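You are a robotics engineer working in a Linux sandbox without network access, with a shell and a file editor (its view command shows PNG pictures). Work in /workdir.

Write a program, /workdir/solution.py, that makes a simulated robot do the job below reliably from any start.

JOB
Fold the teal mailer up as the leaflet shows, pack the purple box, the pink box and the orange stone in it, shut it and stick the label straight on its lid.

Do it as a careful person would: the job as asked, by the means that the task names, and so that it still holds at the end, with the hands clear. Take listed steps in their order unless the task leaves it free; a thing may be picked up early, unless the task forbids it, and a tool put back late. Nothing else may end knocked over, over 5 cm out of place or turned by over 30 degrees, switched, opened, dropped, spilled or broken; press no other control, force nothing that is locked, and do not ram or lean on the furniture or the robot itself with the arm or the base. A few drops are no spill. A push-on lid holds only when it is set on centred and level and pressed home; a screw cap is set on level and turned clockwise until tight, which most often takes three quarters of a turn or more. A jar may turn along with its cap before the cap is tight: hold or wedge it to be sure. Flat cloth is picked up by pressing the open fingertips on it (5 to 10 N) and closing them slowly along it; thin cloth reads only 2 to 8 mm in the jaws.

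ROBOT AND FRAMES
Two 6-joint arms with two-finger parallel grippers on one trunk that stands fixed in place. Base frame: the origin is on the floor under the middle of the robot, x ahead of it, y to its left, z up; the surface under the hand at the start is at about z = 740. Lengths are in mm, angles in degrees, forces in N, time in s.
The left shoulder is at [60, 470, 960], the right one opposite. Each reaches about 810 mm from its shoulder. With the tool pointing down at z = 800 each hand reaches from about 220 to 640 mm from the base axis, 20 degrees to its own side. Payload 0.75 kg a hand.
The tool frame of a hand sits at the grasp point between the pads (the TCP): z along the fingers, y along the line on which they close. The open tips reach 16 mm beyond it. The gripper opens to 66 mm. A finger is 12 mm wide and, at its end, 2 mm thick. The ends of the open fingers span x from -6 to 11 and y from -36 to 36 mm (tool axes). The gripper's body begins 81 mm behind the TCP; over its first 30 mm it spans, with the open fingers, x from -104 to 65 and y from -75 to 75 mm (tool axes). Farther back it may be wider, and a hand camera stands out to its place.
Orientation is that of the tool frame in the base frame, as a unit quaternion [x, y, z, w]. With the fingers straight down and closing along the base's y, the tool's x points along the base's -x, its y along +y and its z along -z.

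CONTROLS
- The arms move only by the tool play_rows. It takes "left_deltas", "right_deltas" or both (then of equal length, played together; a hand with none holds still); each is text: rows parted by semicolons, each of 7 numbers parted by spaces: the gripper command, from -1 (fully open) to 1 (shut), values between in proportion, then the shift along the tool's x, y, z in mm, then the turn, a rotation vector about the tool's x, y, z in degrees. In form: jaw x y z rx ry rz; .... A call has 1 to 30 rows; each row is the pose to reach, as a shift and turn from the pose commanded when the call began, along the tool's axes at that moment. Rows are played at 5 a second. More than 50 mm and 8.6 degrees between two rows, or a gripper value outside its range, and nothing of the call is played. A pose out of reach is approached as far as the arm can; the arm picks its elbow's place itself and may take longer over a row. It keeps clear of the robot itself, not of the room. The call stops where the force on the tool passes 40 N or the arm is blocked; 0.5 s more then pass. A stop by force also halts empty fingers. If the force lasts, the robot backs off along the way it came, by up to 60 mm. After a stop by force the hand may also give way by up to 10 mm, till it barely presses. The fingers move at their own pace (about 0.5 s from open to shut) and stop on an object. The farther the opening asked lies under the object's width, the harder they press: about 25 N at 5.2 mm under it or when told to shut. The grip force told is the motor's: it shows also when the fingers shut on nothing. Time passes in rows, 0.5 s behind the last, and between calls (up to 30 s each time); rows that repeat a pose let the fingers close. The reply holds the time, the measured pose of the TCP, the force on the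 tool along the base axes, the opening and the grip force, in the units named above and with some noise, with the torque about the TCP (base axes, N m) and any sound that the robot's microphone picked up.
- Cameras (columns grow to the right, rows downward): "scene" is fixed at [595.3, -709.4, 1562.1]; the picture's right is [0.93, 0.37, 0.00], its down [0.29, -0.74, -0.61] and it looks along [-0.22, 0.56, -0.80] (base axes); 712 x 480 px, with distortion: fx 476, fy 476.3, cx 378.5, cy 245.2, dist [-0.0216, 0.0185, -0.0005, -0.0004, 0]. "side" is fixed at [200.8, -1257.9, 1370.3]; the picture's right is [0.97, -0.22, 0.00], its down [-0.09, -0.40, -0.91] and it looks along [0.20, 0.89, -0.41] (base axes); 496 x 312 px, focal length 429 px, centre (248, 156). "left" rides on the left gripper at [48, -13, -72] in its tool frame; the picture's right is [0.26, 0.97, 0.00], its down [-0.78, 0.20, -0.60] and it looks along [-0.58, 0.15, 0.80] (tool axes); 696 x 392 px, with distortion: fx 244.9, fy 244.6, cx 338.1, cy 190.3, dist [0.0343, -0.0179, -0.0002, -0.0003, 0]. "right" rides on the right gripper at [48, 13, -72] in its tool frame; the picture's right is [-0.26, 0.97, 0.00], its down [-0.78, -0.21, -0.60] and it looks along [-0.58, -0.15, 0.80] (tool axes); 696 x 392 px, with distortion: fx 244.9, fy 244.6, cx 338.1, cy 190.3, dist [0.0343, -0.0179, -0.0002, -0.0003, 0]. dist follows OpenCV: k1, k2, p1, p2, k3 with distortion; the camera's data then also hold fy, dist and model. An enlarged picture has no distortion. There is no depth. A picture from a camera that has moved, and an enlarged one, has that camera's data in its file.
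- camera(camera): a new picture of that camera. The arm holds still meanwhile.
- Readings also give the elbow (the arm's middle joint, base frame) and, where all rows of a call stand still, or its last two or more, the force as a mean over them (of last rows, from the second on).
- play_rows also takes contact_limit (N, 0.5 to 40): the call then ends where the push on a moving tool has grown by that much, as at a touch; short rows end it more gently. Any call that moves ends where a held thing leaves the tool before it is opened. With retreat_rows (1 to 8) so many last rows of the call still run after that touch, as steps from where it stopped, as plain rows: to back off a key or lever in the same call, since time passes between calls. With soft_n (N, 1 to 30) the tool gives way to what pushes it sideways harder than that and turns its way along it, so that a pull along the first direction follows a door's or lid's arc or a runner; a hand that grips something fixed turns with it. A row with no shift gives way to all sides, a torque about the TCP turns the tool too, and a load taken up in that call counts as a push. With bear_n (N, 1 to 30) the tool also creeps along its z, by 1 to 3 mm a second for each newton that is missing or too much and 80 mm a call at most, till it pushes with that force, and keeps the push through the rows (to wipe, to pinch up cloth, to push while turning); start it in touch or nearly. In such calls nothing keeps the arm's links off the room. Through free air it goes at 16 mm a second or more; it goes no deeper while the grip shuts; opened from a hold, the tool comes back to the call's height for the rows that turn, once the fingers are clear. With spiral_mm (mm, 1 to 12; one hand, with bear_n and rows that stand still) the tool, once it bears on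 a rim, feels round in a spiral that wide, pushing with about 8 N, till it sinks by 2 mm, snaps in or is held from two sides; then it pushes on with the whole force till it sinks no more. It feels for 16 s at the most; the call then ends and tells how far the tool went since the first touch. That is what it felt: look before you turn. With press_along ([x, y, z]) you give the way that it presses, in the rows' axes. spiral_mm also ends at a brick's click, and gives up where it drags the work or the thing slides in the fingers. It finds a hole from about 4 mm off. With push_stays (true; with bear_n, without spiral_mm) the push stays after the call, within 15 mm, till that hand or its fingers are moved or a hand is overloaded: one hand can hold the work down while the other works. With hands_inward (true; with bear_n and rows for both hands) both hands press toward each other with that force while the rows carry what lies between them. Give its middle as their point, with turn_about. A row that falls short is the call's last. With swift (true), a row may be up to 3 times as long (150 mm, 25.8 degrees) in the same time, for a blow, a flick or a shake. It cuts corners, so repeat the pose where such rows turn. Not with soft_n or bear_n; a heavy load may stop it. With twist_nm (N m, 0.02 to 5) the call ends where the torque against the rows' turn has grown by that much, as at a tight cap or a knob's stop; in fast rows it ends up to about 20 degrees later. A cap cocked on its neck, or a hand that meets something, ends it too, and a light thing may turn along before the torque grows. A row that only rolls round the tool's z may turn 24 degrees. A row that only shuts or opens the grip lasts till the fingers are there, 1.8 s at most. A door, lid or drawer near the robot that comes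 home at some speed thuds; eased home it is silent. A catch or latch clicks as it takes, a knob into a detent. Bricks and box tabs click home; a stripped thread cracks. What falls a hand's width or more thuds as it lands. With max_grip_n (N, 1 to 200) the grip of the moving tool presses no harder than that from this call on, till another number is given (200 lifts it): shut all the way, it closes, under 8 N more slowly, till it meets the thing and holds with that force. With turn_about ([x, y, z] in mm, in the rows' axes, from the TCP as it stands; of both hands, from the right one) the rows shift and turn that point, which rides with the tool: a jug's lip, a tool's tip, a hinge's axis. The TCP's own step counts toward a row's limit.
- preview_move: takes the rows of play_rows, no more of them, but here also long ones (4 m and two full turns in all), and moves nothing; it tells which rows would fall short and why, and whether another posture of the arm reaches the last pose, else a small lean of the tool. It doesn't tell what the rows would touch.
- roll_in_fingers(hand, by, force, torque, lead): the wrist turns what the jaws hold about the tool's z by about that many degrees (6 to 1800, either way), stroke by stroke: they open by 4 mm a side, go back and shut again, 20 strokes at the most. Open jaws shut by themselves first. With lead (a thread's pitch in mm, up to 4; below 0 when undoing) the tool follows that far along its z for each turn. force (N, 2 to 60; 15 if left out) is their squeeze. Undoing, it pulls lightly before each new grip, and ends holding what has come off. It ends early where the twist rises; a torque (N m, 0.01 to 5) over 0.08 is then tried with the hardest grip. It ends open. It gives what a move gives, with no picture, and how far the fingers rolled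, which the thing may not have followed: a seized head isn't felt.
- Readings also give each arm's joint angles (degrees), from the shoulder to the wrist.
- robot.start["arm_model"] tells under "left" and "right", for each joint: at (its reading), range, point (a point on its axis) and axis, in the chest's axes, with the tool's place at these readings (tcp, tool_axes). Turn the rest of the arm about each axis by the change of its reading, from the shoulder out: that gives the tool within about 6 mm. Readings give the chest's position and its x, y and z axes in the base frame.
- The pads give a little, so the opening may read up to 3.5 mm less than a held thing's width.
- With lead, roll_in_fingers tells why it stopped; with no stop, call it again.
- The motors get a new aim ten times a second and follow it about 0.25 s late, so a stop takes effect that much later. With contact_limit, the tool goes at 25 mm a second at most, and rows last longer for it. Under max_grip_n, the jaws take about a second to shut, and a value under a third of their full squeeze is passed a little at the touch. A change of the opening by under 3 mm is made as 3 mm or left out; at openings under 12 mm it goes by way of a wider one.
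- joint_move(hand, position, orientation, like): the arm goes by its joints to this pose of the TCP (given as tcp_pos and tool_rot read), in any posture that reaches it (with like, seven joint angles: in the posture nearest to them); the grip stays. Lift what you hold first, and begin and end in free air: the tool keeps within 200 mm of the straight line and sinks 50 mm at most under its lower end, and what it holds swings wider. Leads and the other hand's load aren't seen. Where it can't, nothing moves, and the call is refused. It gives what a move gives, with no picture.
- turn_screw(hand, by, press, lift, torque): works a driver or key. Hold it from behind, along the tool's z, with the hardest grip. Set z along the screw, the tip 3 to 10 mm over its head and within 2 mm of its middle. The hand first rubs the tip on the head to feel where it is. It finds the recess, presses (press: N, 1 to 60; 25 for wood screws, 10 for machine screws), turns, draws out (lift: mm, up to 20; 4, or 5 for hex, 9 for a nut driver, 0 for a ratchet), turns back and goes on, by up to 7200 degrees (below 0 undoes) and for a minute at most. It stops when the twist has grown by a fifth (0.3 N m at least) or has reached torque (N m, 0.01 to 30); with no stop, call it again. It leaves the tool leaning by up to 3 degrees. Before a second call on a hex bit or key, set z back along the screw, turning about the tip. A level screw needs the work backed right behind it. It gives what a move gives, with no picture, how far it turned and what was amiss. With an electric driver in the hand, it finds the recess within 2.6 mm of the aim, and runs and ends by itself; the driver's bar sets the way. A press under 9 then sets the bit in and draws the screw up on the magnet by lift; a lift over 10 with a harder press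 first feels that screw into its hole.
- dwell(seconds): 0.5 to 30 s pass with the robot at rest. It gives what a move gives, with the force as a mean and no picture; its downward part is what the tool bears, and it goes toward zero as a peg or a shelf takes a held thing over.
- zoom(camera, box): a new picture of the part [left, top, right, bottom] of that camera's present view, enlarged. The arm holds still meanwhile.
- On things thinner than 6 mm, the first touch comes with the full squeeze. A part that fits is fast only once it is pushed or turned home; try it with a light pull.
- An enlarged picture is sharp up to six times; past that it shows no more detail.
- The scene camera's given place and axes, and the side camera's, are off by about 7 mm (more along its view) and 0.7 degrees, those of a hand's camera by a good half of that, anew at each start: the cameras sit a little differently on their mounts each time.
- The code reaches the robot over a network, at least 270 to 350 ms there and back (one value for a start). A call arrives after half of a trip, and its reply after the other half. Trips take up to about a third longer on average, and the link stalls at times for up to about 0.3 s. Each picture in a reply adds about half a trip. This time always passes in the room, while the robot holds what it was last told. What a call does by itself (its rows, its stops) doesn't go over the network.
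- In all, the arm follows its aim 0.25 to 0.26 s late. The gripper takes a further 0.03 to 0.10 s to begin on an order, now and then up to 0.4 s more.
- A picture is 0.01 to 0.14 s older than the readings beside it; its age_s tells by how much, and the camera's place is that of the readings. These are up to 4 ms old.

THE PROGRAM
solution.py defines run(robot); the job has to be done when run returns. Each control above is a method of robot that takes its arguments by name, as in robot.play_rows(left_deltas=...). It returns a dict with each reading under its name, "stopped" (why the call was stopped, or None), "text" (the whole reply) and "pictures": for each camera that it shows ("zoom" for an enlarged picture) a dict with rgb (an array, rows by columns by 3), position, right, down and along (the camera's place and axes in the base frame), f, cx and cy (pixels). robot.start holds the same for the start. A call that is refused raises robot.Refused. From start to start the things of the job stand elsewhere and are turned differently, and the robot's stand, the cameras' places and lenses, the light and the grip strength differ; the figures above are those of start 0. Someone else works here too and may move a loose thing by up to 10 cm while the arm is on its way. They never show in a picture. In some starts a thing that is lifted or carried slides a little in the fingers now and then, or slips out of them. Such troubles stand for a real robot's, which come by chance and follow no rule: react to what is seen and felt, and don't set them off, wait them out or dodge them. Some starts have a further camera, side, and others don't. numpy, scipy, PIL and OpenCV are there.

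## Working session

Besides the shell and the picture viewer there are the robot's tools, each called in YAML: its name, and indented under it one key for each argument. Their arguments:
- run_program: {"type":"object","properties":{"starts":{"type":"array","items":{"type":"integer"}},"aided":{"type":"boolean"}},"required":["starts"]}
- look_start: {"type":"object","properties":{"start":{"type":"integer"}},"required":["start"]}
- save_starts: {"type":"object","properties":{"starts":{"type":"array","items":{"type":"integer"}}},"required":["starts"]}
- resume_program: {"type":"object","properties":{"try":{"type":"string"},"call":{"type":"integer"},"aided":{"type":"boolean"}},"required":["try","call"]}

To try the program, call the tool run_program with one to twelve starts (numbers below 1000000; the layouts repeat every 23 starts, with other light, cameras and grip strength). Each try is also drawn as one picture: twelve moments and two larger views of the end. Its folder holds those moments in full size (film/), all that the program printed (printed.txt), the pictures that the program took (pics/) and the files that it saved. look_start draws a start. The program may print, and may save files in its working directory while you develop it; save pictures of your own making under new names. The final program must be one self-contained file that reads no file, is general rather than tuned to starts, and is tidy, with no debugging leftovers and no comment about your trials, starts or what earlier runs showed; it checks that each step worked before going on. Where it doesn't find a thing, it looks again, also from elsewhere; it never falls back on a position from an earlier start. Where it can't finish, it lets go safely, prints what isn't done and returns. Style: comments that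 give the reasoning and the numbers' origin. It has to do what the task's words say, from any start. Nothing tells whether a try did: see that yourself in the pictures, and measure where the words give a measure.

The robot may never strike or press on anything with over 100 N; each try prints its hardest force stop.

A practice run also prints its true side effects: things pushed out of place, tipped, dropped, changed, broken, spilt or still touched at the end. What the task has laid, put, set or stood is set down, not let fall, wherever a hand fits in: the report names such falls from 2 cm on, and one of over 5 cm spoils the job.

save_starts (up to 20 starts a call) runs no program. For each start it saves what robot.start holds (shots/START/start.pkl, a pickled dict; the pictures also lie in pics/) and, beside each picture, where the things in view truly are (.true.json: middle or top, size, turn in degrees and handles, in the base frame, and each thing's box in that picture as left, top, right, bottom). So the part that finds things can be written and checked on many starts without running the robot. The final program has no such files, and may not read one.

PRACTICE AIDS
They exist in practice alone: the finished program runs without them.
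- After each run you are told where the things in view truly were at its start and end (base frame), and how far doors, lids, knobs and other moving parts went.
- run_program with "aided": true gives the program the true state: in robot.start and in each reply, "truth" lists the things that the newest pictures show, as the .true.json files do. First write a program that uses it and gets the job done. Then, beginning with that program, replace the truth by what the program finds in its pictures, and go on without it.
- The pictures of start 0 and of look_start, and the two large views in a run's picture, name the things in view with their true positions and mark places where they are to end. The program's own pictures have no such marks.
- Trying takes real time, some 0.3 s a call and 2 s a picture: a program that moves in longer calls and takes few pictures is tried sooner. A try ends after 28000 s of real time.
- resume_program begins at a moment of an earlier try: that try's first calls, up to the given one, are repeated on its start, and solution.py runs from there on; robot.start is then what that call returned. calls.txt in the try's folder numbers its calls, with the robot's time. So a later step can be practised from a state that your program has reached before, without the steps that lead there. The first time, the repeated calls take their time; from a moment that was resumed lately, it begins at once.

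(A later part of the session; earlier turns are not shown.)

```bash
cd /workdir && cat src/d_shape.py src/e_survey.py src/g_pack.py src/i_label.py
```

```text
# ---------------------------------------------------------------- keeping the hands clear

class Solid:
    """A convex body, given as rings of four corners each."""

    def __init__(self, rings):
        rings = np.array(rings, float)
        self.planes = np.unique(ConvexHull(rings.reshape(-1, 3)).equations.round(4), axis=0)
        edges = [(r[k], r[k - 1]) for r in rings for k in range(4)] + [(a[k], b[k]) for a, b in zip(rings, rings[1:]) for k in range(4)]
        self.points = np.unique(np.vstack([np.linspace(a, b, int(np.linalg.norm(b - a) / 22) + 2) for a, b in edges]).round(2), axis=0)

    def distance(self, points):
        return (points @ self.planes[:, :3].T + self.planes[:, 3]).max(1)


def block(middle, axes, size):
    return Solid([[middle + axes @ (vec(a, b, c) * size / 2) for a, b in ((-1, -1), (1, -1), (1, 1), (-1, 1))] for c in (-1, 1)])


class Thing:
    """A block that stands level: its middle, the heading of its first side, and its size."""

    def __init__(self, middle, yaw, size):
        self.middle, self.yaw, self.size = np.array(middle, float), yaw, np.array(size, float)
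        self.axes = about_z(yaw)
        self.solid = block(self.middle, self.axes, self.size)

    def gap(self, points):
        """How near the points come, seen from above."""
        return (np.abs((points - self.middle) @ self.axes) - self.size / 2)[:, :2].max(1).min()


def hand_part(*sections):
    """From rectangular sections: depth behind the fingertips, x from, x to, y from, y to."""
    return Solid([[(x0, y0, -d), (x1, y0, -d), (x1, y1, -d), (x0, y1, -d)] for d, x0, x1, y0, y1 in sections])


# Measured on pictures of the gripper; the origin is the point between the fingertips' ends.
FINGER = hand_part((0, -4.8, 4.9, 0, 2.2), (30, -16, 14, 0, 14), (65, -28, 28, 0, 25), (90, -28, 28, 0, 25))
PALM = (hand_part((88, -32, 28, -75, 75), (125, -32, 28, -75, 75)),       # rail
        hand_part((125, -37, 33, -35, 35), (245, -37, 33, -35, 35)),      # motor and wrist
        hand_part((86, 28, 64, -26, 26), (122, 28, 64, -26, 26)),         # the camera in use
        hand_part((100, -114, -32, -26, 26), (165, -114, -32, -26, 26)))  # the stalk opposite
PALM_POINTS = np.vstack([part.points for part in PALM])


def hand_points(station):
    """Points on the palm and on the fingers of a hand at this station."""
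    tip, R, jaw = station
    finger = FINGER.points + (0, 16.5 * (1 - jaw), 0)
    return PALM_POINTS @ R.T + tip, np.vstack([finger, finger * (1, -1, 1)]) @ R.T + tip


def hand_distance(station, points, fingers=True):
    """How near the points come to the hand, or to its palm alone."""
    tip, R, jaw = station
    local = (points - tip) @ R
    local = local[(np.abs(local - (-25, 0, -120)) < (140, 125, 175)).all(1)]
    if not len(local):
        return 50.0
    parts = [part.distance(local).min() for part in PALM]
    if fingers:
        parts.append(FINGER.distance(np.c_[local[:, 0], np.abs(local[:, 1]) - 16.5 * (1 - jaw), local[:, 2]]).min())
    return min(parts)


def plate_distance(points):
    """The plate that carries the arms ends at x = 175 and is 833 high."""
    return np.maximum(points[:, 0] - 175, points[:, 2] - 833).min()


def surface_samples(name):
    outline = PANELS[name][3]
    grid = np.stack(np.meshgrid(*[np.arange(a + 8, b, 18) for a, b in zip(outline.min(0), outline.max(0))]), -1).reshape(-1, 2)
    grid = grid[inside(outline, grid)]
    return np.vstack([RIMS[name][0][::2], np.c_[grid, np.zeros(len(grid))]])


SURFACES = {name: surface_samples(name) for name in PANELS}


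def card_points(mailer, names=PANELS):
    frames = mailer.frames()
    return np.vstack([SURFACES[name] @ frames[name][0].T + frames[name][1] for name in names])


class Surroundings:
    """What a hand has to keep clear of: the table, the robot's own plate, things, card that stands up, the other hand."""

    def __init__(self, things, mailers, touched=(), others=(), load=None):
        self.things, self.others, self.load = things, others, load
        card = np.unique(np.vstack([card_points(m, [name for name in PANELS if name not in touched or name == "floor"]) for m in mailers]).round(1), axis=0)
        self.points = np.vstack([card[card[:, 2] > TABLE + 8]] + [thing.points for thing in things])

    def clearance(self, station):
        palm, fingers = hand_points(station)
        hand = np.vstack([palm, fingers])
        gaps = [palm[:, 2].min() - TABLE - CARD, plate_distance(hand), hand_distance(station, self.points)]
        gaps += [thing.distance(hand).min() for thing in self.things]
        gaps += [min(hand_distance(other, hand), hand_distance(station, np.vstack(hand_points(other)))) - 4 for other in self.others]
        if self.load:
            tip, R = station[:2]
            gaps += [self.load.distance((self.points - tip) @ R).min(), plate_distance(self.load.points @ R.T + tip)]
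            gaps += [thing.distance(self.load.points @ R.T + tip).min() for thing in self.things]
        return min(gaps)


def other_side(side):
    return SIDES[side == "left"]


def some(stations, count=5):
    return [stations[k] for k in np.unique(np.linspace(0, len(stations) - 1, count).round().astype(int))]


class Hands(Eyes):
    """The robot, choosing among ways to hold its hands and finding paths between them."""

    things = {}          # what stands on the table, by name
    load = None          # what a hand is carrying, about its fingertips

    def station(self, side):
        return self.arms[side].aim() + (self.arms[side].jaw,)

    def go(self, side, stations, **options):
        return self.move(**{side: stations}, **options)

    def around(self, side, touched=(), mailers=None, others=None):
        others = [self.station(other_side(side))] if others is None else others
        things = [thing.solid for name, thing in self.things.items() if name not in touched]
        return Surroundings(things, mailers or [self.mailer], touched, others, self.load)

    def rank(self, side, options, around, count=1, wanted=20):
        """The cheapest of (cost, stations) pairs, once tight reach and clearance are charged for."""
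        arm, reached, found = self.arms[side], [], []
        for cost, stations in options:
            q, room = arm.postures(stations)
            # Between stations that are near each other the hand goes straight, so no joint may swing round.
            near = np.linalg.norm(np.diff([s[0] for s in stations], axis=0), axis=1) < 90
            if room.min() > 0 and np.abs(np.diff(q, axis=0))[near].max(initial=0) < 100:
                reached.append((cost + max(0, 30 - room.min()) ** 2 / 30 + np.abs(q[:, 5]).max() / 60, len(reached), stations, q))
        for cost, _, stations, q in sorted(reached):
            if len(found) >= count and cost >= found[count - 1][0]:
                break
            gap = wanted
            for station, angles in zip(some(stations), some(q)):
                if gap > 3:
                    # The robot shuns its plate by its own readings, which are a little off.
                    tcp, R = arm.chain(angles)[:2]
                    gap = min(gap, around.clearance(station), plate_distance(np.vstack(hand_points((tcp + R @ TIP, R, station[2])))) - 3)
            if gap > 3:
                found = sorted(found + [(cost + (wanted - gap) ** 2 / 6, stations)], key=lambda f: f[0])
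        return found[:count]

    def best(self, side, options, around, wanted=20):
        return (self.rank(side, options, around, 1, wanted) or [(np.inf, None)])[0]

    def choose(self, side, options, around, purpose):
        stations = self.best(side, options, around)[1]
        if stations is None:
            raise GiveUp(f"the {side} hand has no room to {purpose}")
        return stations

    def pair(self, side, options, touched, helps, held, mailers):
        """The cheapest way for one hand to work while the other stays at the last station of a way to help."""
        found = (np.inf, None, None)
        for cost, work in self.rank(side, options, self.around(side, touched, mailers[:1], []), 20):
            if cost < found[0]:
                more, help_ = self.best(other_side(side), helps, self.around(other_side(side), held, mailers, some(work)))
                found = min(found, (cost + more, work, help_), key=lambda f: f[0])
        return found

    def travel(self, side, goal, settle=0):
        """Go from one free place to another by the joints, over whatever stands between."""
        arm, around, start = self.arms[side], self.around(side), self.station(side)
        enough = min(25, around.clearance(start) - 2, around.clearance(goal) - 2)
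        paths = []
        for height in (0, 40, 80, 130, 190, 250):
            ends = []
            for tip, R, jaw in (start, goal):
                raised = [(tip + UP * height + unit((arm.points[1] - tip) * (1, 1, 0)) * back, R, jaw) for back in range(0, height + 1, 20)]
                room = arm.postures(raised)[1]
                ends.append(raised[np.argmax(np.minimum(room, 3))])
            q = arm.postures([start] + ends + [goal])[0]
            rows = []
            for a, b, jaw in zip(q, q[1:], (start[2], goal[2], goal[2])):
                count = int(np.ceil(np.abs((b - a) / (3, 3, 4, 7, 6, 7)).max() + 1e-6))
                rows += [(a + (b - a) * f, jaw) for f in np.arange(1, count + 1) / count]
            poses = [arm.true_pose(q, way=np.zeros(6)) + (jaw,) for q, jaw in rows[::2]]
            paths.append((min(around.clearance((tcp + R @ TIP, R, jaw)) for tcp, R, jaw in poses), rows))
            if paths[-1][0] >= enough:
                break
        rows = max(paths, key=lambda path: path[0])[1]
        rows[-1] = (arm.posture(*goal[:2], rows[-1][0])[0], goal[2])
        done = self.play({side: rows})
        if done and settle and self.lag(side) > 1.2:
            done = self.play({side: rows[-1:]}, from_reading=True)
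        return done

    def make_room(self, side, *stations):
        """Send the other hand aside where it is near these stations."""
        other = self.station(other_side(side))
        if min(np.linalg.norm(other[0] - s[0]) for s in stations) < 330:
            self.park(other_side(side))

    def park(self, side):
        self.travel(side, self.rest(side))


# ---------------------------------------------------------------- getting to know the scene

class Surveyor(Hands):
    def calibrate_arm(self, side, sightings, seats):
        """Look at the flat blank from postures like those of the work, and fit the arm's errors to what is seen."""
        arm, views = self.arms[side], []
        middle = self.mailer.at(0, 20, 0)
        out = unit((middle - arm.points[0]) * (1, 1, 0))
        across = cross(UP, out) * arm.sign
        # How far short of the blank's middle and how high the fingertips are, their lean out and across, and their roll.
        for short, height, lean, slant, roll in ((90, 230, 5, 0, 0), (60, 150, 15, -20, 40), (60, 110, 35, -25, 0), (20, 110, 35, 25, 10),
                                                 (50, 120, 10, 30, -50), (40, 100, 25, 0, -100), (100, 90, 0, 0, 50)):
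            R = tool_axes(out * np.tan(np.radians(lean)) + across * np.tan(np.radians(slant)) - UP, cross(UP, out)) @ about_z(arm.sign * roll)
            options = [(abs(more), [(middle - out * (short + more) + UP * height, R, -1)]) for more in range(-60, 200, 20)]
            stations = self.best(side, options, self.around(side))[1]
            if stations:
                self.travel(side, stations[0])
                views.append(self.sight(side, sightings)[0])
                if len(views) >= 3:
                    seats[side] = camera_seat(arm, views)
                self.mailer, misfit = calibrate(self.arms, self.mailer, sightings, seats)
        log(side, misfit, arm.error.round(1).tolist())
        self.park(side)


# ---------------------------------------------------------------- packing

MIDDLE = vec(385, 0, TABLE)
GOODS = {"orange stone": (83, 53, 18), "pink box": (78, 40, 16), "purple box": (118, 28, 16)}

# The three do not fit side by side with room for fingers, so the long box goes across the other two.
# All stay clear of the walls, where the lid's wings and flap come down.
# name: X and Y in the mailer, the height of what it lies on, the turn of its long side, the grip in N.
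BERTHS = {"orange stone": (-28, 4, CARD, 90, 20), "pink box": (37, 4, CARD, 90, 10), "purple box": (3, 4, CARD + 18, 0, 10)}


class Packer(Folder):
    def berth(self, name):
        x, y, z, turn, _ = BERTHS[name]
        return Thing(self.mailer.at(x, y, z + GOODS[name][2] / 2), self.mailer.yaw + turn, GOODS[name])

    def carry_ways(self, thing, berth):
        """Ways to take a thing across its width and lay it in its berth, tipped a little away from the lid if need be."""
        length, width, height = thing.size
        for slant, lean, roll, along in itertools.product((0, -10, 10, -20, 20, -30, 30), (0, -8, 8), (0, 180), (0, -0.2, 0.2)):
            grip = leaning(vec(0, 1, 0), lean, slant, roll)
            spot = vec(along * length, 0, 5.5 + low_corner(grip, width / 2) - height / 2)
            for spare, end, tip in itertools.product((26, 14), (0, 180), (0, 14)):
                take = (thing.middle + thing.axes @ spot, thing.axes @ grip, jaw_for(width + spare))
                Q = turned(self.mailer.axes[:, 0] * tip) @ berth.axes @ about_z(end)
                lay = (berth.middle + UP * (np.abs(Q[2]) @ thing.size - height) / 2 + Q @ spot, Q @ grip, jaw_for(width + 6))
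                cost = abs(slant) / 8 + 2.5 * abs(lean) + 25 * abs(along) + (26 - spare) / 3 + tip / 3
                yield cost, [raised(take, 70), take, backed(lay, 78), lay]

    def room_round(self, name, thing):
        """The gap, seen from above, between a thing at this place and all else."""
        points = np.vstack([other.solid.points for n, other in self.things.items() if n != name] + [card_points(self.mailer)])
        return min(thing.gap(points), thing.solid.points[:, 0].min() - 175)

    def shove_ways(self, name):
        """Ways to push a thing out of a tight spot with two fingertips, towards the middle of the table."""
        thing = self.things[name]
        for k, s, distance in itertools.product((0, 1), (1, -1), range(40, 200, 30)):
            way = s * thing.axes[:, k]
            rooms = [self.room_round(name, Thing(thing.middle + way * d, thing.yaw, thing.size)) for d in range(10, distance + 1, 10)]
            gain = np.linalg.norm(thing.middle - MIDDLE) - np.linalg.norm(thing.middle + way * distance - MIDDLE)
            if gain > -15 and min(rooms) > min(0, self.room_round(name, thing) - 4):
                for slant, lean, roll in itertools.product((0, -15, 15, -30, 30), (0, -8, 8), (0, 90, 180, 270)):
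                    R = leaning(cross(UP, way), lean, slant, roll)
                    start = thing.middle - way * (thing.size[k] / 2 + 14) + UP * (5 + low_corner(R, 10) - thing.size[2] / 2)
                    stations = [(start + shift, R, SHUT if roll % 180 else jaw_for(16)) for shift in (70 * UP, 0, way * (distance + 9), way * distance, way * distance + 70 * UP)]
                    yield abs(slant) / 8 + abs(lean) / 2 + distance / 10 - gain / 5 - 2 * min(rooms[-1], 60), stations

    def either(self, options, touched):
        """The hand that has the cheaper way, and that way."""
        options = list(options)
        plans = {side: self.best(side, options, self.around(side, touched, others=[]), 10) for side in SIDES}
        side = min(plans, key=lambda side: plans[side][0])
        return side, plans[side][1]

    def shove(self, name):
        side, stations = self.either(self.shove_ways(name), [name])
        if stations is None:
            raise GiveUp(f"the hands have no room at the {name}")
        self.make_room(side, *stations)
        self.travel(side, stations[0])
        self.go(side, stations[1:], step=12, free=False)
        thing = self.things[name]
        self.things[name] = Thing(thing.middle + stations[3][0] - stations[1][0], thing.yaw, thing.size)
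        log('shove', stations[3][0] - stations[1][0])

    def pack(self, name):
        side, stations = self.either(self.carry_ways(self.things[name], self.berth(name)), [name])
        if stations is None:
            return self.shove(name)
        above, take, over, lay = stations
        arm, thing = self.arms[side], self.things.pop(name)
        log(name, side, brief(self, side, [over, lay]))
        self.make_room(side, above, over)
        self.travel(side, above)
        self.go(side, [raised(take, 24)], settle=1)
        self.go(side, [take], step=8)
        self.go(side, [take[:2] + (SHUT,)] * 6, max_grip_n=BERTHS[name][4])
        self.note(side, "grip", True)
        self.load = block((thing.middle - take[0]) @ take[1], take[1].T @ thing.axes, thing.size)
        self.go(side, [raised(take[:2] + (SHUT,), 70)], step=15)
        self.note(side, "lifted", True)
        self.travel(side, over[:2] + (SHUT,))
        self.go(side, [backed(lay, 25, SHUT)], step=15, settle=1)
        self.note(side, "over", True)
        self.go(side, [lay[:2], arm.pushing(lay[:2], -2 * UP)], step=6, free=False)
        self.note(side, "down")
        self.load = None
        self.go(side, [lay] * 3 + [over], step=15, max_grip_n=200)
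        self.things[name] = self.berth(name)
        self.park(side)
        return True


# ---------------------------------------------------------------- the label

LABEL = vec(100, 92)
FEED = TABLE + 75        # the height at which the feeder offers it
TAB = 38                 # its free edge bends up about a line this far in
LID = 59.6               # the shut lid's face above the table
STUCK_AT = 18            # the label's middle along the lid, a little to the right as in the leaflet


def label_station(middle, axes, corner, bend, skew, roll, opening=0.0, depth=0.0):
    """The hand at a front corner of the flat label, with that corner bent up into the plane of the pads.

    The fingers lie in that plane, turned by skew from straight ahead. Open jaws have their lower finger under the flat corner."""
    plane = axes @ turned(vec(-bend, 0, 0))
    under = max(0.0, TAB * sind(bend) + 5 - opening / 2) if opening else 0.0
    tip = middle + axes @ vec(corner * 39, TAB - LABEL[1] / 2, 0) + plane @ vec(0, 16 - TAB + depth, -under)
    return tip, plane @ about_z(-skew) @ tool_axes(vec(0, 1, 0), UP) @ about_z(roll), jaw_for(opening)


class Labeller(Closer):
    def label_ways(self, label):
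        """Ways to peel the label off by a corner, which alone frees it, and to lay it on the lid."""
        feeder, lid = (vec(*label.middle[:2], FEED), label.axes), (self.mailer.at(STUCK_AT, 0, LID + 1), self.mailer.axes)
        for corner, skew, roll, take, lay in itertools.product((1, -1), (-15, 0, 15, 30, 45, 60, 75), (0, 180), (20, 30, 40, 50, 60), (30, 40, 50)):
            hold = (corner, take, -corner * skew, roll)
            opening, depth = min(66, 2 * TAB * sind(take) + 14), TAB * (1 - cosd(take))
            laid = label_station(*lid, corner, lay, -corner * skew, roll)
            yield (take + lay + abs(skew - 15)) / 10, [label_station(*feeder, *hold, opening, depth - 45), label_station(*feeder, *hold, opening, depth),
                                                       label_station(*feeder, *hold), raised(label_station(*feeder, *hold), 90),
                                                       raised(laid, 100), laid, backed(laid, 40, jaw_for(20))]

    def tack_ways(self, side, x, y):
        """Ways to press the shut fingers on this spot of the lid."""
        home = unit((self.arms[side].points[1] - self.mailer.at(x, y, 0)) * (1, 1, 0))
        for heading, lean, roll in itertools.product((0, -40, 40, -80, 80), (10, 25, 40), (0, 90, -90)):
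            station = (self.mailer.at(x, y, LID + 1), leaning(about_z(heading) @ home, lean, 0, roll), SHUT)
            yield lean / 8 + abs(heading) / 40, [raised(station, 60), station]
```

```bash
cd /workdir && cat src/f_fold.py
```

```text
# ---------------------------------------------------------------- folding

SHUT, OPEN = 1.0, -1.0
TAGS = {"L": -1, "R": 1}
TAG_OF = {"left": "L", "right": "R"}


def branch(name):
    """A panel with all that hang on it."""
    return [name] + [n for child, (parent, *_) in PANELS.items() if parent == name for n in branch(child)]


def rest_after(peak):
    """The angle that a crease springs back to, as measured on the ears and walls."""
    return 0.56 * (peak - 6.5)


def swung(mailer, name, angle):
    """The mailer at some moments while this crease folds to the angle."""
    return [mailer.folded({name: a}) for a in np.linspace(mailer.angles[name], angle, 8)]


def leaning(out, lean, slant=0.0, roll=0.0):
    """Tool axes: the fingers down and closing along out, the wrist leaning towards out, then slanted round it."""
    return turned(out * slant) @ tool_axes(-UP * cosd(lean) - out * sind(lean), out) @ about_z(roll)


def low_corner(R, width=2.2):
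    """How far a fingertip's lowest corner lies under its middle."""
    return 5 * abs(R[2, 0]) + width * abs(R[2, 1])


def backed(station, distance, jaw=None):
    """The station drawn back along the fingers."""
    return station[0] - distance * station[1][:, 2], station[1], station[2] if jaw is None else jaw


def raised(station, height):
    return (station[0] + UP * height,) + tuple(station[1:])


def carried(station, name, before, after):
    """The station of a hand that holds this panel, once the mailer has moved or folded."""
    (R, t), (Q, u) = before.frames()[name], after.frames()[name]
    return u + Q @ R.T @ (station[0] - t), Q @ R.T @ station[1], SHUT


class Edge:
    """A free edge of the flat blank: the panel that folds, a point of its crease, the way out, and how far the edge is."""

    def __init__(self, mailer, name, along):
        _, crease, out, _ = PANELS[name]
        self.name, self.aside = name, abs(along) * (name == "front")
        self.length = {"front": 57.4, "outer": 121.9}.get(name.split(" ")[0], 49.5)
        self.width = 182 if name == "front" else 54
        self.start = max(mailer.angles[name], np.degrees(13 / self.length))      # where a finger fits under it
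        self.crease, self.out = mailer.at(*(crease + along * np.abs(cross(out, UP)))), mailer.axes @ out

    def way(self, angle):
        return self.out * cosd(angle) + UP * sind(angle)

    def at(self, radius, angle, off=0.0):
        """A point off the panel's outer face."""
        return self.crease + UP * CARD / 2 + radius * self.way(angle) + (CARD / 2 + off) * self.way(angle - 90)


def edges(mailer, name):
    """Places to work on a panel's edge: the middle of an ear's straight end, both sides of the front wall's notch."""
    return [Edge(mailer, name, along) for along in ((-65, -38, 38, 65) if name == "front" else (75,) if "ear" in name else (-25, 0, 25))]


class Folder(Surveyor):
    # ------------------------------------------------------------ raking up a flat edge

    def rake_ways(self, mailer, name):
        for edge in edges(mailer, name):
            for slant in (0, -10, 10, -20, 20, -30, 30):
                for roll in (0, 180):
                    for tilt in (38, 31):
                        yield edge.aside / 30 + abs(slant) * 0.8 + (38 - tilt), self.rake_stations(edge, slant, roll, tilt)

    @staticmethod
    def rake_stations(edge, slant, roll, tilt):
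        def grip(opening, rise):
            """The outer tip on the table just beyond the edge, and the inner one this far above the card."""
            R = leaning(edge.out, np.degrees(np.arcsin((CARD + rise) / opening)), slant, roll)
            outer = edge.at(edge.length + 4.5, 0) + UP * low_corner(R)
            return outer - R[:, 1] * np.sign(R[:, 1] @ edge.out) * opening / 2, R, jaw_for(opening)

        start, axis = grip(66, 0.3), cross(edge.out, UP)
        closing = [grip(66 - 3.2 * k, rise) for k, rise in enumerate((-0.5, -0.9, -1.2, -1.5, -1.7, -1.9), 1)]
        tip, R, jaw = closing[3]
        return [raised(start, 45), start] + closing + [(edge.crease + turned(axis * tilt) @ (tip - edge.crease), turned(axis * tilt) @ R, jaw)]

    def rake(self, side, name):
        """Pinch a flat panel between a fingertip at its edge and one pressing near its crease, and tip it up."""
        arm = self.arms[side]
        above, start, *closing, end = self.choose(side, self.rake_ways(self.mailer, name), self.around(side), "lift an edge")
        edge, swing = edges(self.mailer, name)[0], turn_of(end[1] @ closing[3][1].T)
        push = -12 * UP - 2.5 * edge.out
        self.travel(side, above)
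        self.go(side, [raised(start, 7), start, arm.pushing(start, -3 * UP)], step=5, free=False)
        self.note(side, "down")
        # The hand levels out as the jaws close, until the inner tip drags the edge against the outer one.
        for station in closing:
            self.go(side, [arm.pushing(station, push)] * 2, free=False, max_grip_n=10)
            if arm.opening > 33 * (1 - station[2]) + 0.8 and self.reply[side + "_gripper_force"] > 7:
                break
        self.note(side, "in")
        hinge = edge.crease + edge.out * (4.5 + min(edge.length - arm.opening, 0)) + UP * CARD
        turns = [turned(unit(swing) * a) for a in np.r_[2, np.linspace(7, np.linalg.norm(swing), 6)]]
        path = [(hinge + Q @ (station[0] - hinge), Q @ station[1], jaw_for(arm.opening - 9)) for Q in turns]
        self.go(side, [arm.pushing(s, -11 * UP) for s in path], turn=8, free=False, max_grip_n=6)
        self.note(side, "up", True)
        # The inner tip comes out of the crease upright, while the outer one swings clear of the edge.
        leave = [arm.pushing(s[:2] + (OPEN,), -2 * UP) for s in path[:2:-1]]
        self.go(side, leave + [raised(backed(path[3], 0, OPEN), h) for h in (6, 50)], turn=8, free=False, max_grip_n=200)
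        self.mailer = self.mailer.folded({name: 0.56 * (np.linalg.norm(swing) - 11)})

    # ------------------------------------------------------------ holding the blank

    def press_ways(self, side, mailer):
        home = unit((self.arms[side].points[1] - mailer.at(0, 0, 0)) * (1, 1, 0))
        leans = [(home, 10)] + [(about_z(heading) @ home, lean) for heading in (0, -35, 35) for lean in (25, 40)]
        for x in (-65, -35, 0, 35, 65):
            for y in (-20, 31):
                for out, lean in leans:
                    for roll in (0, 90, -90):
                        station = (mailer.at(x, y, CARD + 1), leaning(out, lean, 0, roll), SHUT)
                        yield abs(lean - 25) / 5 + abs(x) / 7, [raised(station, 70), station]

    def press(self, side, stations):
        above, station = stations
        self.travel(side, above)
        self.go(side, [raised(station, 8)])
        self.go(side, [station, self.arms[side].pushing(station, -15 * UP)], step=4, free=False)
        self.note(side, "press")

    def lift_off(self, side):
        tip, R = self.arms[side].tip()
        self.go(side, [(tip, R), (tip + UP * 80, R)], free=False)

    def pinch_ways(self, side, mailer, name):
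        """Ways to take an upright panel from above, 18 mm under its top edge, with the pads in its plane."""
        Q = mailer.frames()[name][0]
        normal, down = Q[:, 2], -Q @ PANELS[name][2]
        spots = [(x, -92) for x in (-60, -28, 28, 60)] if name == "front" else [(TAGS[name[-1]] * 122, 84)]
        for spot in spots:
            for slant in (0, -15, 15, -30, 30):
                for roll in (0, 180):
                    station = (mailer.on(name, *spot), turned(normal * slant) @ tool_axes(down, normal) @ about_z(roll), jaw_for(40))
                    yield abs(slant) / 8, [backed(station, 55), station]

    def pinch(self, side, name, work=()):
        around = self.around(side, branch(name), others=some(work, 8) or None)
        return self.take_hold(side, *self.choose(side, self.pinch_ways(side, self.mailer, name), around, "take hold of the blank"))

    def take_hold(self, side, above, station):
        arm = self.arms[side]
        self.travel(side, above)
        self.go(side, [station], step=15, settle=1)
        self.go(side, [station[:2] + (SHUT,)] * 4, max_grip_n=200)
        self.note(side, "pinch")
        return 1.0 < arm.opening < 6

    def bear_down(self, side, force):
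        """The arms give 4 mm for each newton sideways, so a hand holds the blank by pressing it on the table."""
        arm = self.arms[side]
        self.go(side, [arm.pushing(arm.tip() + (arm.jaw,), -force * UP)], step=5, free=False)

    def let_go(self, side, distance=55):
        station = self.arms[side].tip() + (SHUT,)
        self.go(side, [station] + [backed(station, 0, jaw_for(40))] * 2 + [backed(station, distance, jaw_for(40))], step=20)

    def hoisted(self, side, point):
        """The station of a hand on the front wall that tips the blank about the flap's end, so that this point rises 20 mm."""
        tip, R = self.arms[side].tip()
        hinge, Q = self.mailer.at(0, 264, 0), turned(self.mailer.axes[:, 0] * np.degrees(20 / (self.mailer.local(point)[1] - 264)))
        return hinge + Q @ (tip - hinge), Q @ R, SHUT

    # ------------------------------------------------------------ folding a panel that lies on the table

    def sweep_ways(self, mailer, name, peak):
        for edge in edges(mailer, name):
            for lean in (30, 20):
                for slant in (0, -15, 15, -30, 30):
                    for roll in (0, 180):
                        R = leaning(edge.out, lean, slant, roll)
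                        yield (30 - lean) / 2 + abs(slant) / 5 + edge.aside / 8, self.sweep_stations(edge, edge.start, peak, R, 50 if lean == 30 else 66)

    @staticmethod
    def sweep_stations(edge, start, peak, R, opening):
        outward = R[:, 1] * np.sign(R[:, 1] @ edge.out)
        finger = np.degrees(np.arctan2(-R[2, 2], -R[:, 2] @ edge.out))
        lowest = TABLE + 2 + 5 * abs(R[2, 0]) + 2.2 * abs(R[2, 1])

        def station(angle):
            """The edge lies on the outer finger's pad, until the panel stands steeper than the finger and its tip takes over."""
            if angle >= finger:
                tip = edge.at(edge.length - 14, angle)
            else:
                tip = edge.at(edge.length, angle)
                tip = tip + R[:, 2] * min((tip[2] - lowest) / -R[2, 2], np.interp(angle - start, [15, 45], [11, 14]))
            return tip - outward * opening / 2, R, jaw_for(opening)

        arc = [station(a) for a in np.linspace(start, peak, int((peak - start) * edge.length / 500) + 2)]
        outside = (arc[0][0] + 10 * edge.out,) + arc[0][1:]
        return [raised(outside, 50), outside] + arc

    def sweep(self, side, name, peak, stations, holder=None):
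        """Set a finger against a panel's edge and push it over to this angle.

        A holder on the front wall first lifts the blank, so that the finger gets under an edge that lies flat."""
        arm, edge = self.arms[side], edges(self.mailer, name)[0]
        above, outside, *arc = stations
        angles = np.linspace(edge.start, peak, len(arc))
        if holder:
            down = self.arms[holder].tip() + (SHUT,)
            self.go(holder, [self.hoisted(holder, outside[0])], step=12, free=False)
        self.go(side, [raised(outside, 6), outside], step=15)
        arc = [arm.pushing(s, -edge.out * np.interp(a, [15, 40], [edge.width / 60, 0])) for s, a in zip(arc, angles)]
        self.go(side, arc[:1], step=4, free=False)
        self.note(side, "under", True)
        if holder:
            self.go(holder, [down], step=8, free=False)
            self.bear_down(holder, 10)
            self.note(side, "down", True)
        self.go(side, arc[1:], step=12, free=False)
        self.note(side, "peak", True)
        rest = rest_after(peak)
        back = [s for s, a in zip(arc, angles) if a > rest - 600 / edge.length][::-1]
        clear = (back[-1][0] + 22 * edge.way(rest),) + back[-1][1:]
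        self.go(side, back[1:] + [clear, raised(clear, 40)], step=15)
        self.mailer = self.mailer.folded({name: rest})

    # ------------------------------------------------------------ folding an ear of the upright front wall

    def ear_ways(self, mailer, name, peak):
        upright = mailer
        for turn in range(0, 360, 45):
            R = leaning(about_z(turn) @ mailer.axes[:, 0], 0)
            # Where it meets the ear's top edge, the pair of shut fingers is about 22 mm thick.
            arc = [(upright.folded({name: a}).on(name, TAGS[name[-1]] * 131, -82, -12), R, SHUT) for a in np.linspace(-25, peak, 14)]
            yield 0, [raised(arc[0], 50)] + arc

    def turn_ear(self, side, name, peak, stations, holder):
        above, *arc = stations
        self.bear_down(holder, 10)
        self.go(side, arc[:1], step=15)
        self.go(side, arc[1:], step=10, free=False)
        self.note(side, "peak", True)
        rest = rest_after(peak)
        back = arc[:int(len(arc) * (rest + 5) / (peak + 25)) - 1:-1]
        self.go(side, back + [raised(back[-1], 50)], step=15)
        self.mailer = self.mailer.folded({name: rest})

    def fold(self, name, peak):
        """One hand holds the blank while the other bends a crease to this angle."""
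        ways, bend = (self.ear_ways, self.turn_ear) if "front ear" in name else (self.sweep_ways, self.sweep)
        by_wall = name != "front" and self.mailer.angles["front"] > 60
        plans = {}
        for side in SIDES:
            helps = self.pinch_ways(other_side(side), self.mailer, "front") if by_wall else self.press_ways(other_side(side), self.mailer)
            plans[side] = self.pair(side, ways(self.mailer, name, peak), branch(name), list(helps),
                                    ("front",) * by_wall, swung(self.mailer, name, peak))
        side = min(plans, key=lambda side: plans[side][0])
        cost, work, hold = plans[side]
        if work is None:
            raise GiveUp(f"the hands have no room to fold the {name}")
        self.report(side, cost, work, hold)
        self.make_room(side, work[0])
        self.travel(side, work[0])
        if by_wall:
            self.take_hold(other_side(side), *hold)
            # Left to itself the wall sinks back a little each time that it is held.
            upright = self.mailer.folded({"front": 80})
            self.go(other_side(side), [carried(hold[1], "front", self.mailer, upright)], free=False)
        else:
            self.press(other_side(side), hold)
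        bend(side, name, peak, work, other_side(side) if by_wall else None)
        (self.let_go if by_wall else self.lift_off)(other_side(side))

    # ------------------------------------------------------------ raising the back wall, rolling the sides

    def raise_ways(self, mailer, tag):
        """Ways to pinch a back ear and swing the back wall up by it, as far as the hand can lean."""
        name, start = "back ear " + tag, mailer.angles["back"]
        normal = mailer.frames()[name][0][:, 2]
        lid = card_points(mailer, branch("lid"))
        for spot in ((111, 95), (120, 86)):
            for lean in range(-20, 31, 7):
                for roll in (0, 180):
                    R = tool_axes(np.cross(normal, np.cross(normal, turned(mailer.axes[:, 0] * lean) @ UP)), normal) @ about_z(roll)
                    grip = (mailer.on(name, TAGS[tag] * spot[0], spot[1]), R, jaw_for(36))
                    if hand_distance(grip, lid) < 8:
                        continue
                    for end in {min(89, start + gain) for gain in range(30, 71, 6)}:
                        arc = [carried(grip, name, mailer, mailer.folded({"back": start + f * (end - start), name: mailer.angles[name] * (1 - f) + 88 * f}))
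                               for f in np.linspace(0, 1, 9)[1:]]
                        yield 2 * max(0, 48 - end) if start < 20 else 2 * (89 - end) + 40 * (end < 89), [backed(grip, 55), grip] + arc

    def raise_back(self):
        """Hand over hand, as no hand can lean through a right angle. Returns the hand that ends up holding the wall."""
        def plan(side):
            return self.best(side, self.raise_ways(self.mailer, TAG_OF[side]), self.around(side, branch("back")))

        holder = None
        for _ in range(4):
            side = other_side(holder) if holder else min(SIDES, key=lambda side: plan(side)[0])
            above, grip, *arc = self.choose(side, self.raise_ways(self.mailer, TAG_OF[side]), self.around(side, branch("back")), "raise the back wall")
            self.take_hold(side, above, grip)
            if holder:
                self.let_go(holder)
                self.park(holder)
            holder = side
            self.go(side, [self.arms[side].pushing(s, -2 * UP) for s in arc], turn=5, free=False)
            self.note(side, "up", True)
            gain = turn_of(arc[-1][1] @ grip[1].T) @ self.mailer.axes[:, 0]
            self.mailer = self.mailer.folded({"back": self.mailer.angles["back"] + gain})
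            if self.mailer.angles["back"] > 86:
                self.bear_down(side, 8)
                return side
        raise GiveUp("the back wall does not come upright")

    def roll_ways(self, mailer, tag, swing):
        for slant in (16, 10, 24):
            for lean in (12, 4, 20):
                for roll in (0, 180):
                    yield abs(slant - 16) / 4 + abs(lean - 12) / 4, self.roll_stations(mailer, tag, slant, lean, roll, swing)

    @staticmethod
    def roll_stations(mailer, tag, slant, lean, roll, swing):
        """The inner fingertip pushes the side up, over and down inside; the outer one comes down behind the wall.

        With a swing, the outer finger starts that far round towards the front wall. It pushes that wall upright
        just when the side's top closes over the ear, which then keeps it so."""
        s = TAGS[tag]
        out, rear = s * mailer.axes[:, 0], mailer.axes[:, 1]
        along = -25 if swing else 0

        def inner_tip(total, lean, swing, depth=0):
            """Tool axes, the way from the inner to the outer finger, and the inner pad's end with the panel folded by total."""
            R = leaning(out, lean, s * slant) @ about_z(s * swing)
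            top = min(0.72 * total, 88)
            normal = out * cosd(total) + UP * sind(total)
            x, z = HALF_X - 7 * sind(top) - 43 * sind(total), 59.5 + 7 * cosd(top) + 43 * cosd(total)
            reach = (4.85 + 0.35 * depth) * abs(R[:, 0] @ normal) + (2.2 + 0.39 * depth) * max(0, R[:, 1] @ normal)
            return mailer.at(s * x, along, z) + normal * (CARD / 2 + reach), R

        def station(pad, R, opening):
            return pad + R[:, 1] * opening / 2, R @ about_z(roll), jaw_for(opening)

        def to_front(pad, R):
            return station(pad, R, (mailer.local(pad)[1] + 53 + 4.85 * abs(R[:, 0] @ rear)) / -(R[:, 1] @ rear))

        def to_side(pad, R, spare):
            return station(pad, R, min(66, (95 + spare - s * mailer.local(pad)[0]) / (R[:, 1] @ out)))

        # At first the side's edge rides on the finger's back, 14 mm from its end.
        pad, R = inner_tip(0, lean, swing, 14)
        pad = pad - out * 14 * sind(lean)
        stations = [station(pad + 122 * (out * cosd(a) + UP * (sind(a) - 1)), R, 20) for a in np.linspace(mailer.angles["outer " + tag] - 6, 90, 6)]
        stations += [station(*inner_tip(total, lean, swing), opening) for total, opening in ((20, 45), (40, 66), (60, 66), (80, 66), (100, 66))]
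        if swing:
            stations += [to_front(*inner_tip(total, lean, swing)) for total in (100, 115)]
            stations += [station(*inner_tip(115, lean, swing * f), 66) for f in (1, 0.67, 0.33)]
        for total, spare in ((115, 8), (127, 1), (140, 0), (152, 0), (162, 0)):
            stations.append(to_side(*inner_tip(total, np.interp(total, [115, 162], [lean, 4]), 0), spare))
        # Rocking the shut jaws lifts the tabs over the floor, then draws them into their slots.
        stations += [(mailer.at(s * 90, along, 18), leaning(out, lean, s * slant, roll), SHUT) for lean in (4, 8, -4)]
        return [raised(stations[0], 50)] + stations

    def roll(self, side, tag, swing):
        arm = self.arms[side]
        touched = branch("outer " + tag) + ["front ear " + tag, "back ear " + tag, "front"]
        above, *path = self.choose(side, self.roll_ways(self.mailer, tag, swing), self.around(side, touched), "roll a side wall")
        self.travel(side, above)
        self.go(side, path[:1], step=15)
        self.go(side, path[1:-3], step=7, free=False)
        self.note(side, "rolled", True)
        for station in path[-3:]:
            self.go(side, [arm.pushing(station, -8 * UP)] * 4, turn=3, free=False, max_grip_n=200)
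            self.note(side, "squeeze", True)
        closed = 6 < arm.opening < 11
        self.let_go(side)
        self.mailer = self.mailer.folded({"front": 88, **{f"{name} {tag}": 90 for name in ("front ear", "back ear", "outer", "top", "inner")}})
        return closed

    def seat_ways(self, mailer, tag):
        s = TAGS[tag]
        for turn in (90, 60, 120):
            for slant in (8, 16):
                for roll in (0, 180):
                    station = (mailer.at(s * 87.5, -20, 62), leaning(s * mailer.axes[:, 0], 0, s * slant, s * turn + roll), SHUT)
                    yield abs(turn - 90) / 10 + slant / 8, [raised(station, 40), station]

    def seat(self, side, tag):
        """Press the tabs home through the top of the wall."""
        above, station = self.choose(side, self.seat_ways(self.mailer, tag), self.around(side, branch("outer " + tag) + ["front ear " + tag, "back ear " + tag]), "press the tabs home")
        self.travel(side, above)
        self.go(side, [raised(station, 8)], settle=1)
        for force in (10, 20, 30):
            self.go(side, [station, self.arms[side].pushing(station, -force * UP)][force>10:], step=5, free=False)
            self.note(side, "seat", True)
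        self.go(side, [station, above], step=10, free=False)

    def wall_ways(self, mailer, tag):
        """Ways to take a finished side wall from above."""
        s = TAGS[tag]
        for along in (-10, -25):
            for slant in (16, 8, 24):
                for roll in (0, 180):
                    station = (mailer.at(s * 90, along, 36), leaning(s * mailer.axes[:, 0], 0, s * slant, roll), jaw_for(40))
                    yield abs(slant - 16) / 4 + abs(along) / 10, [backed(station, 55), station]

    def hold_wall(self, side, tag):
        touched = branch("outer " + tag) + ["front ear " + tag, "back ear " + tag]
        self.take_hold(side, *self.choose(side, self.wall_ways(self.mailer, tag), self.around(side, touched), "hold a side wall"))
        self.bear_down(side, 10)
```

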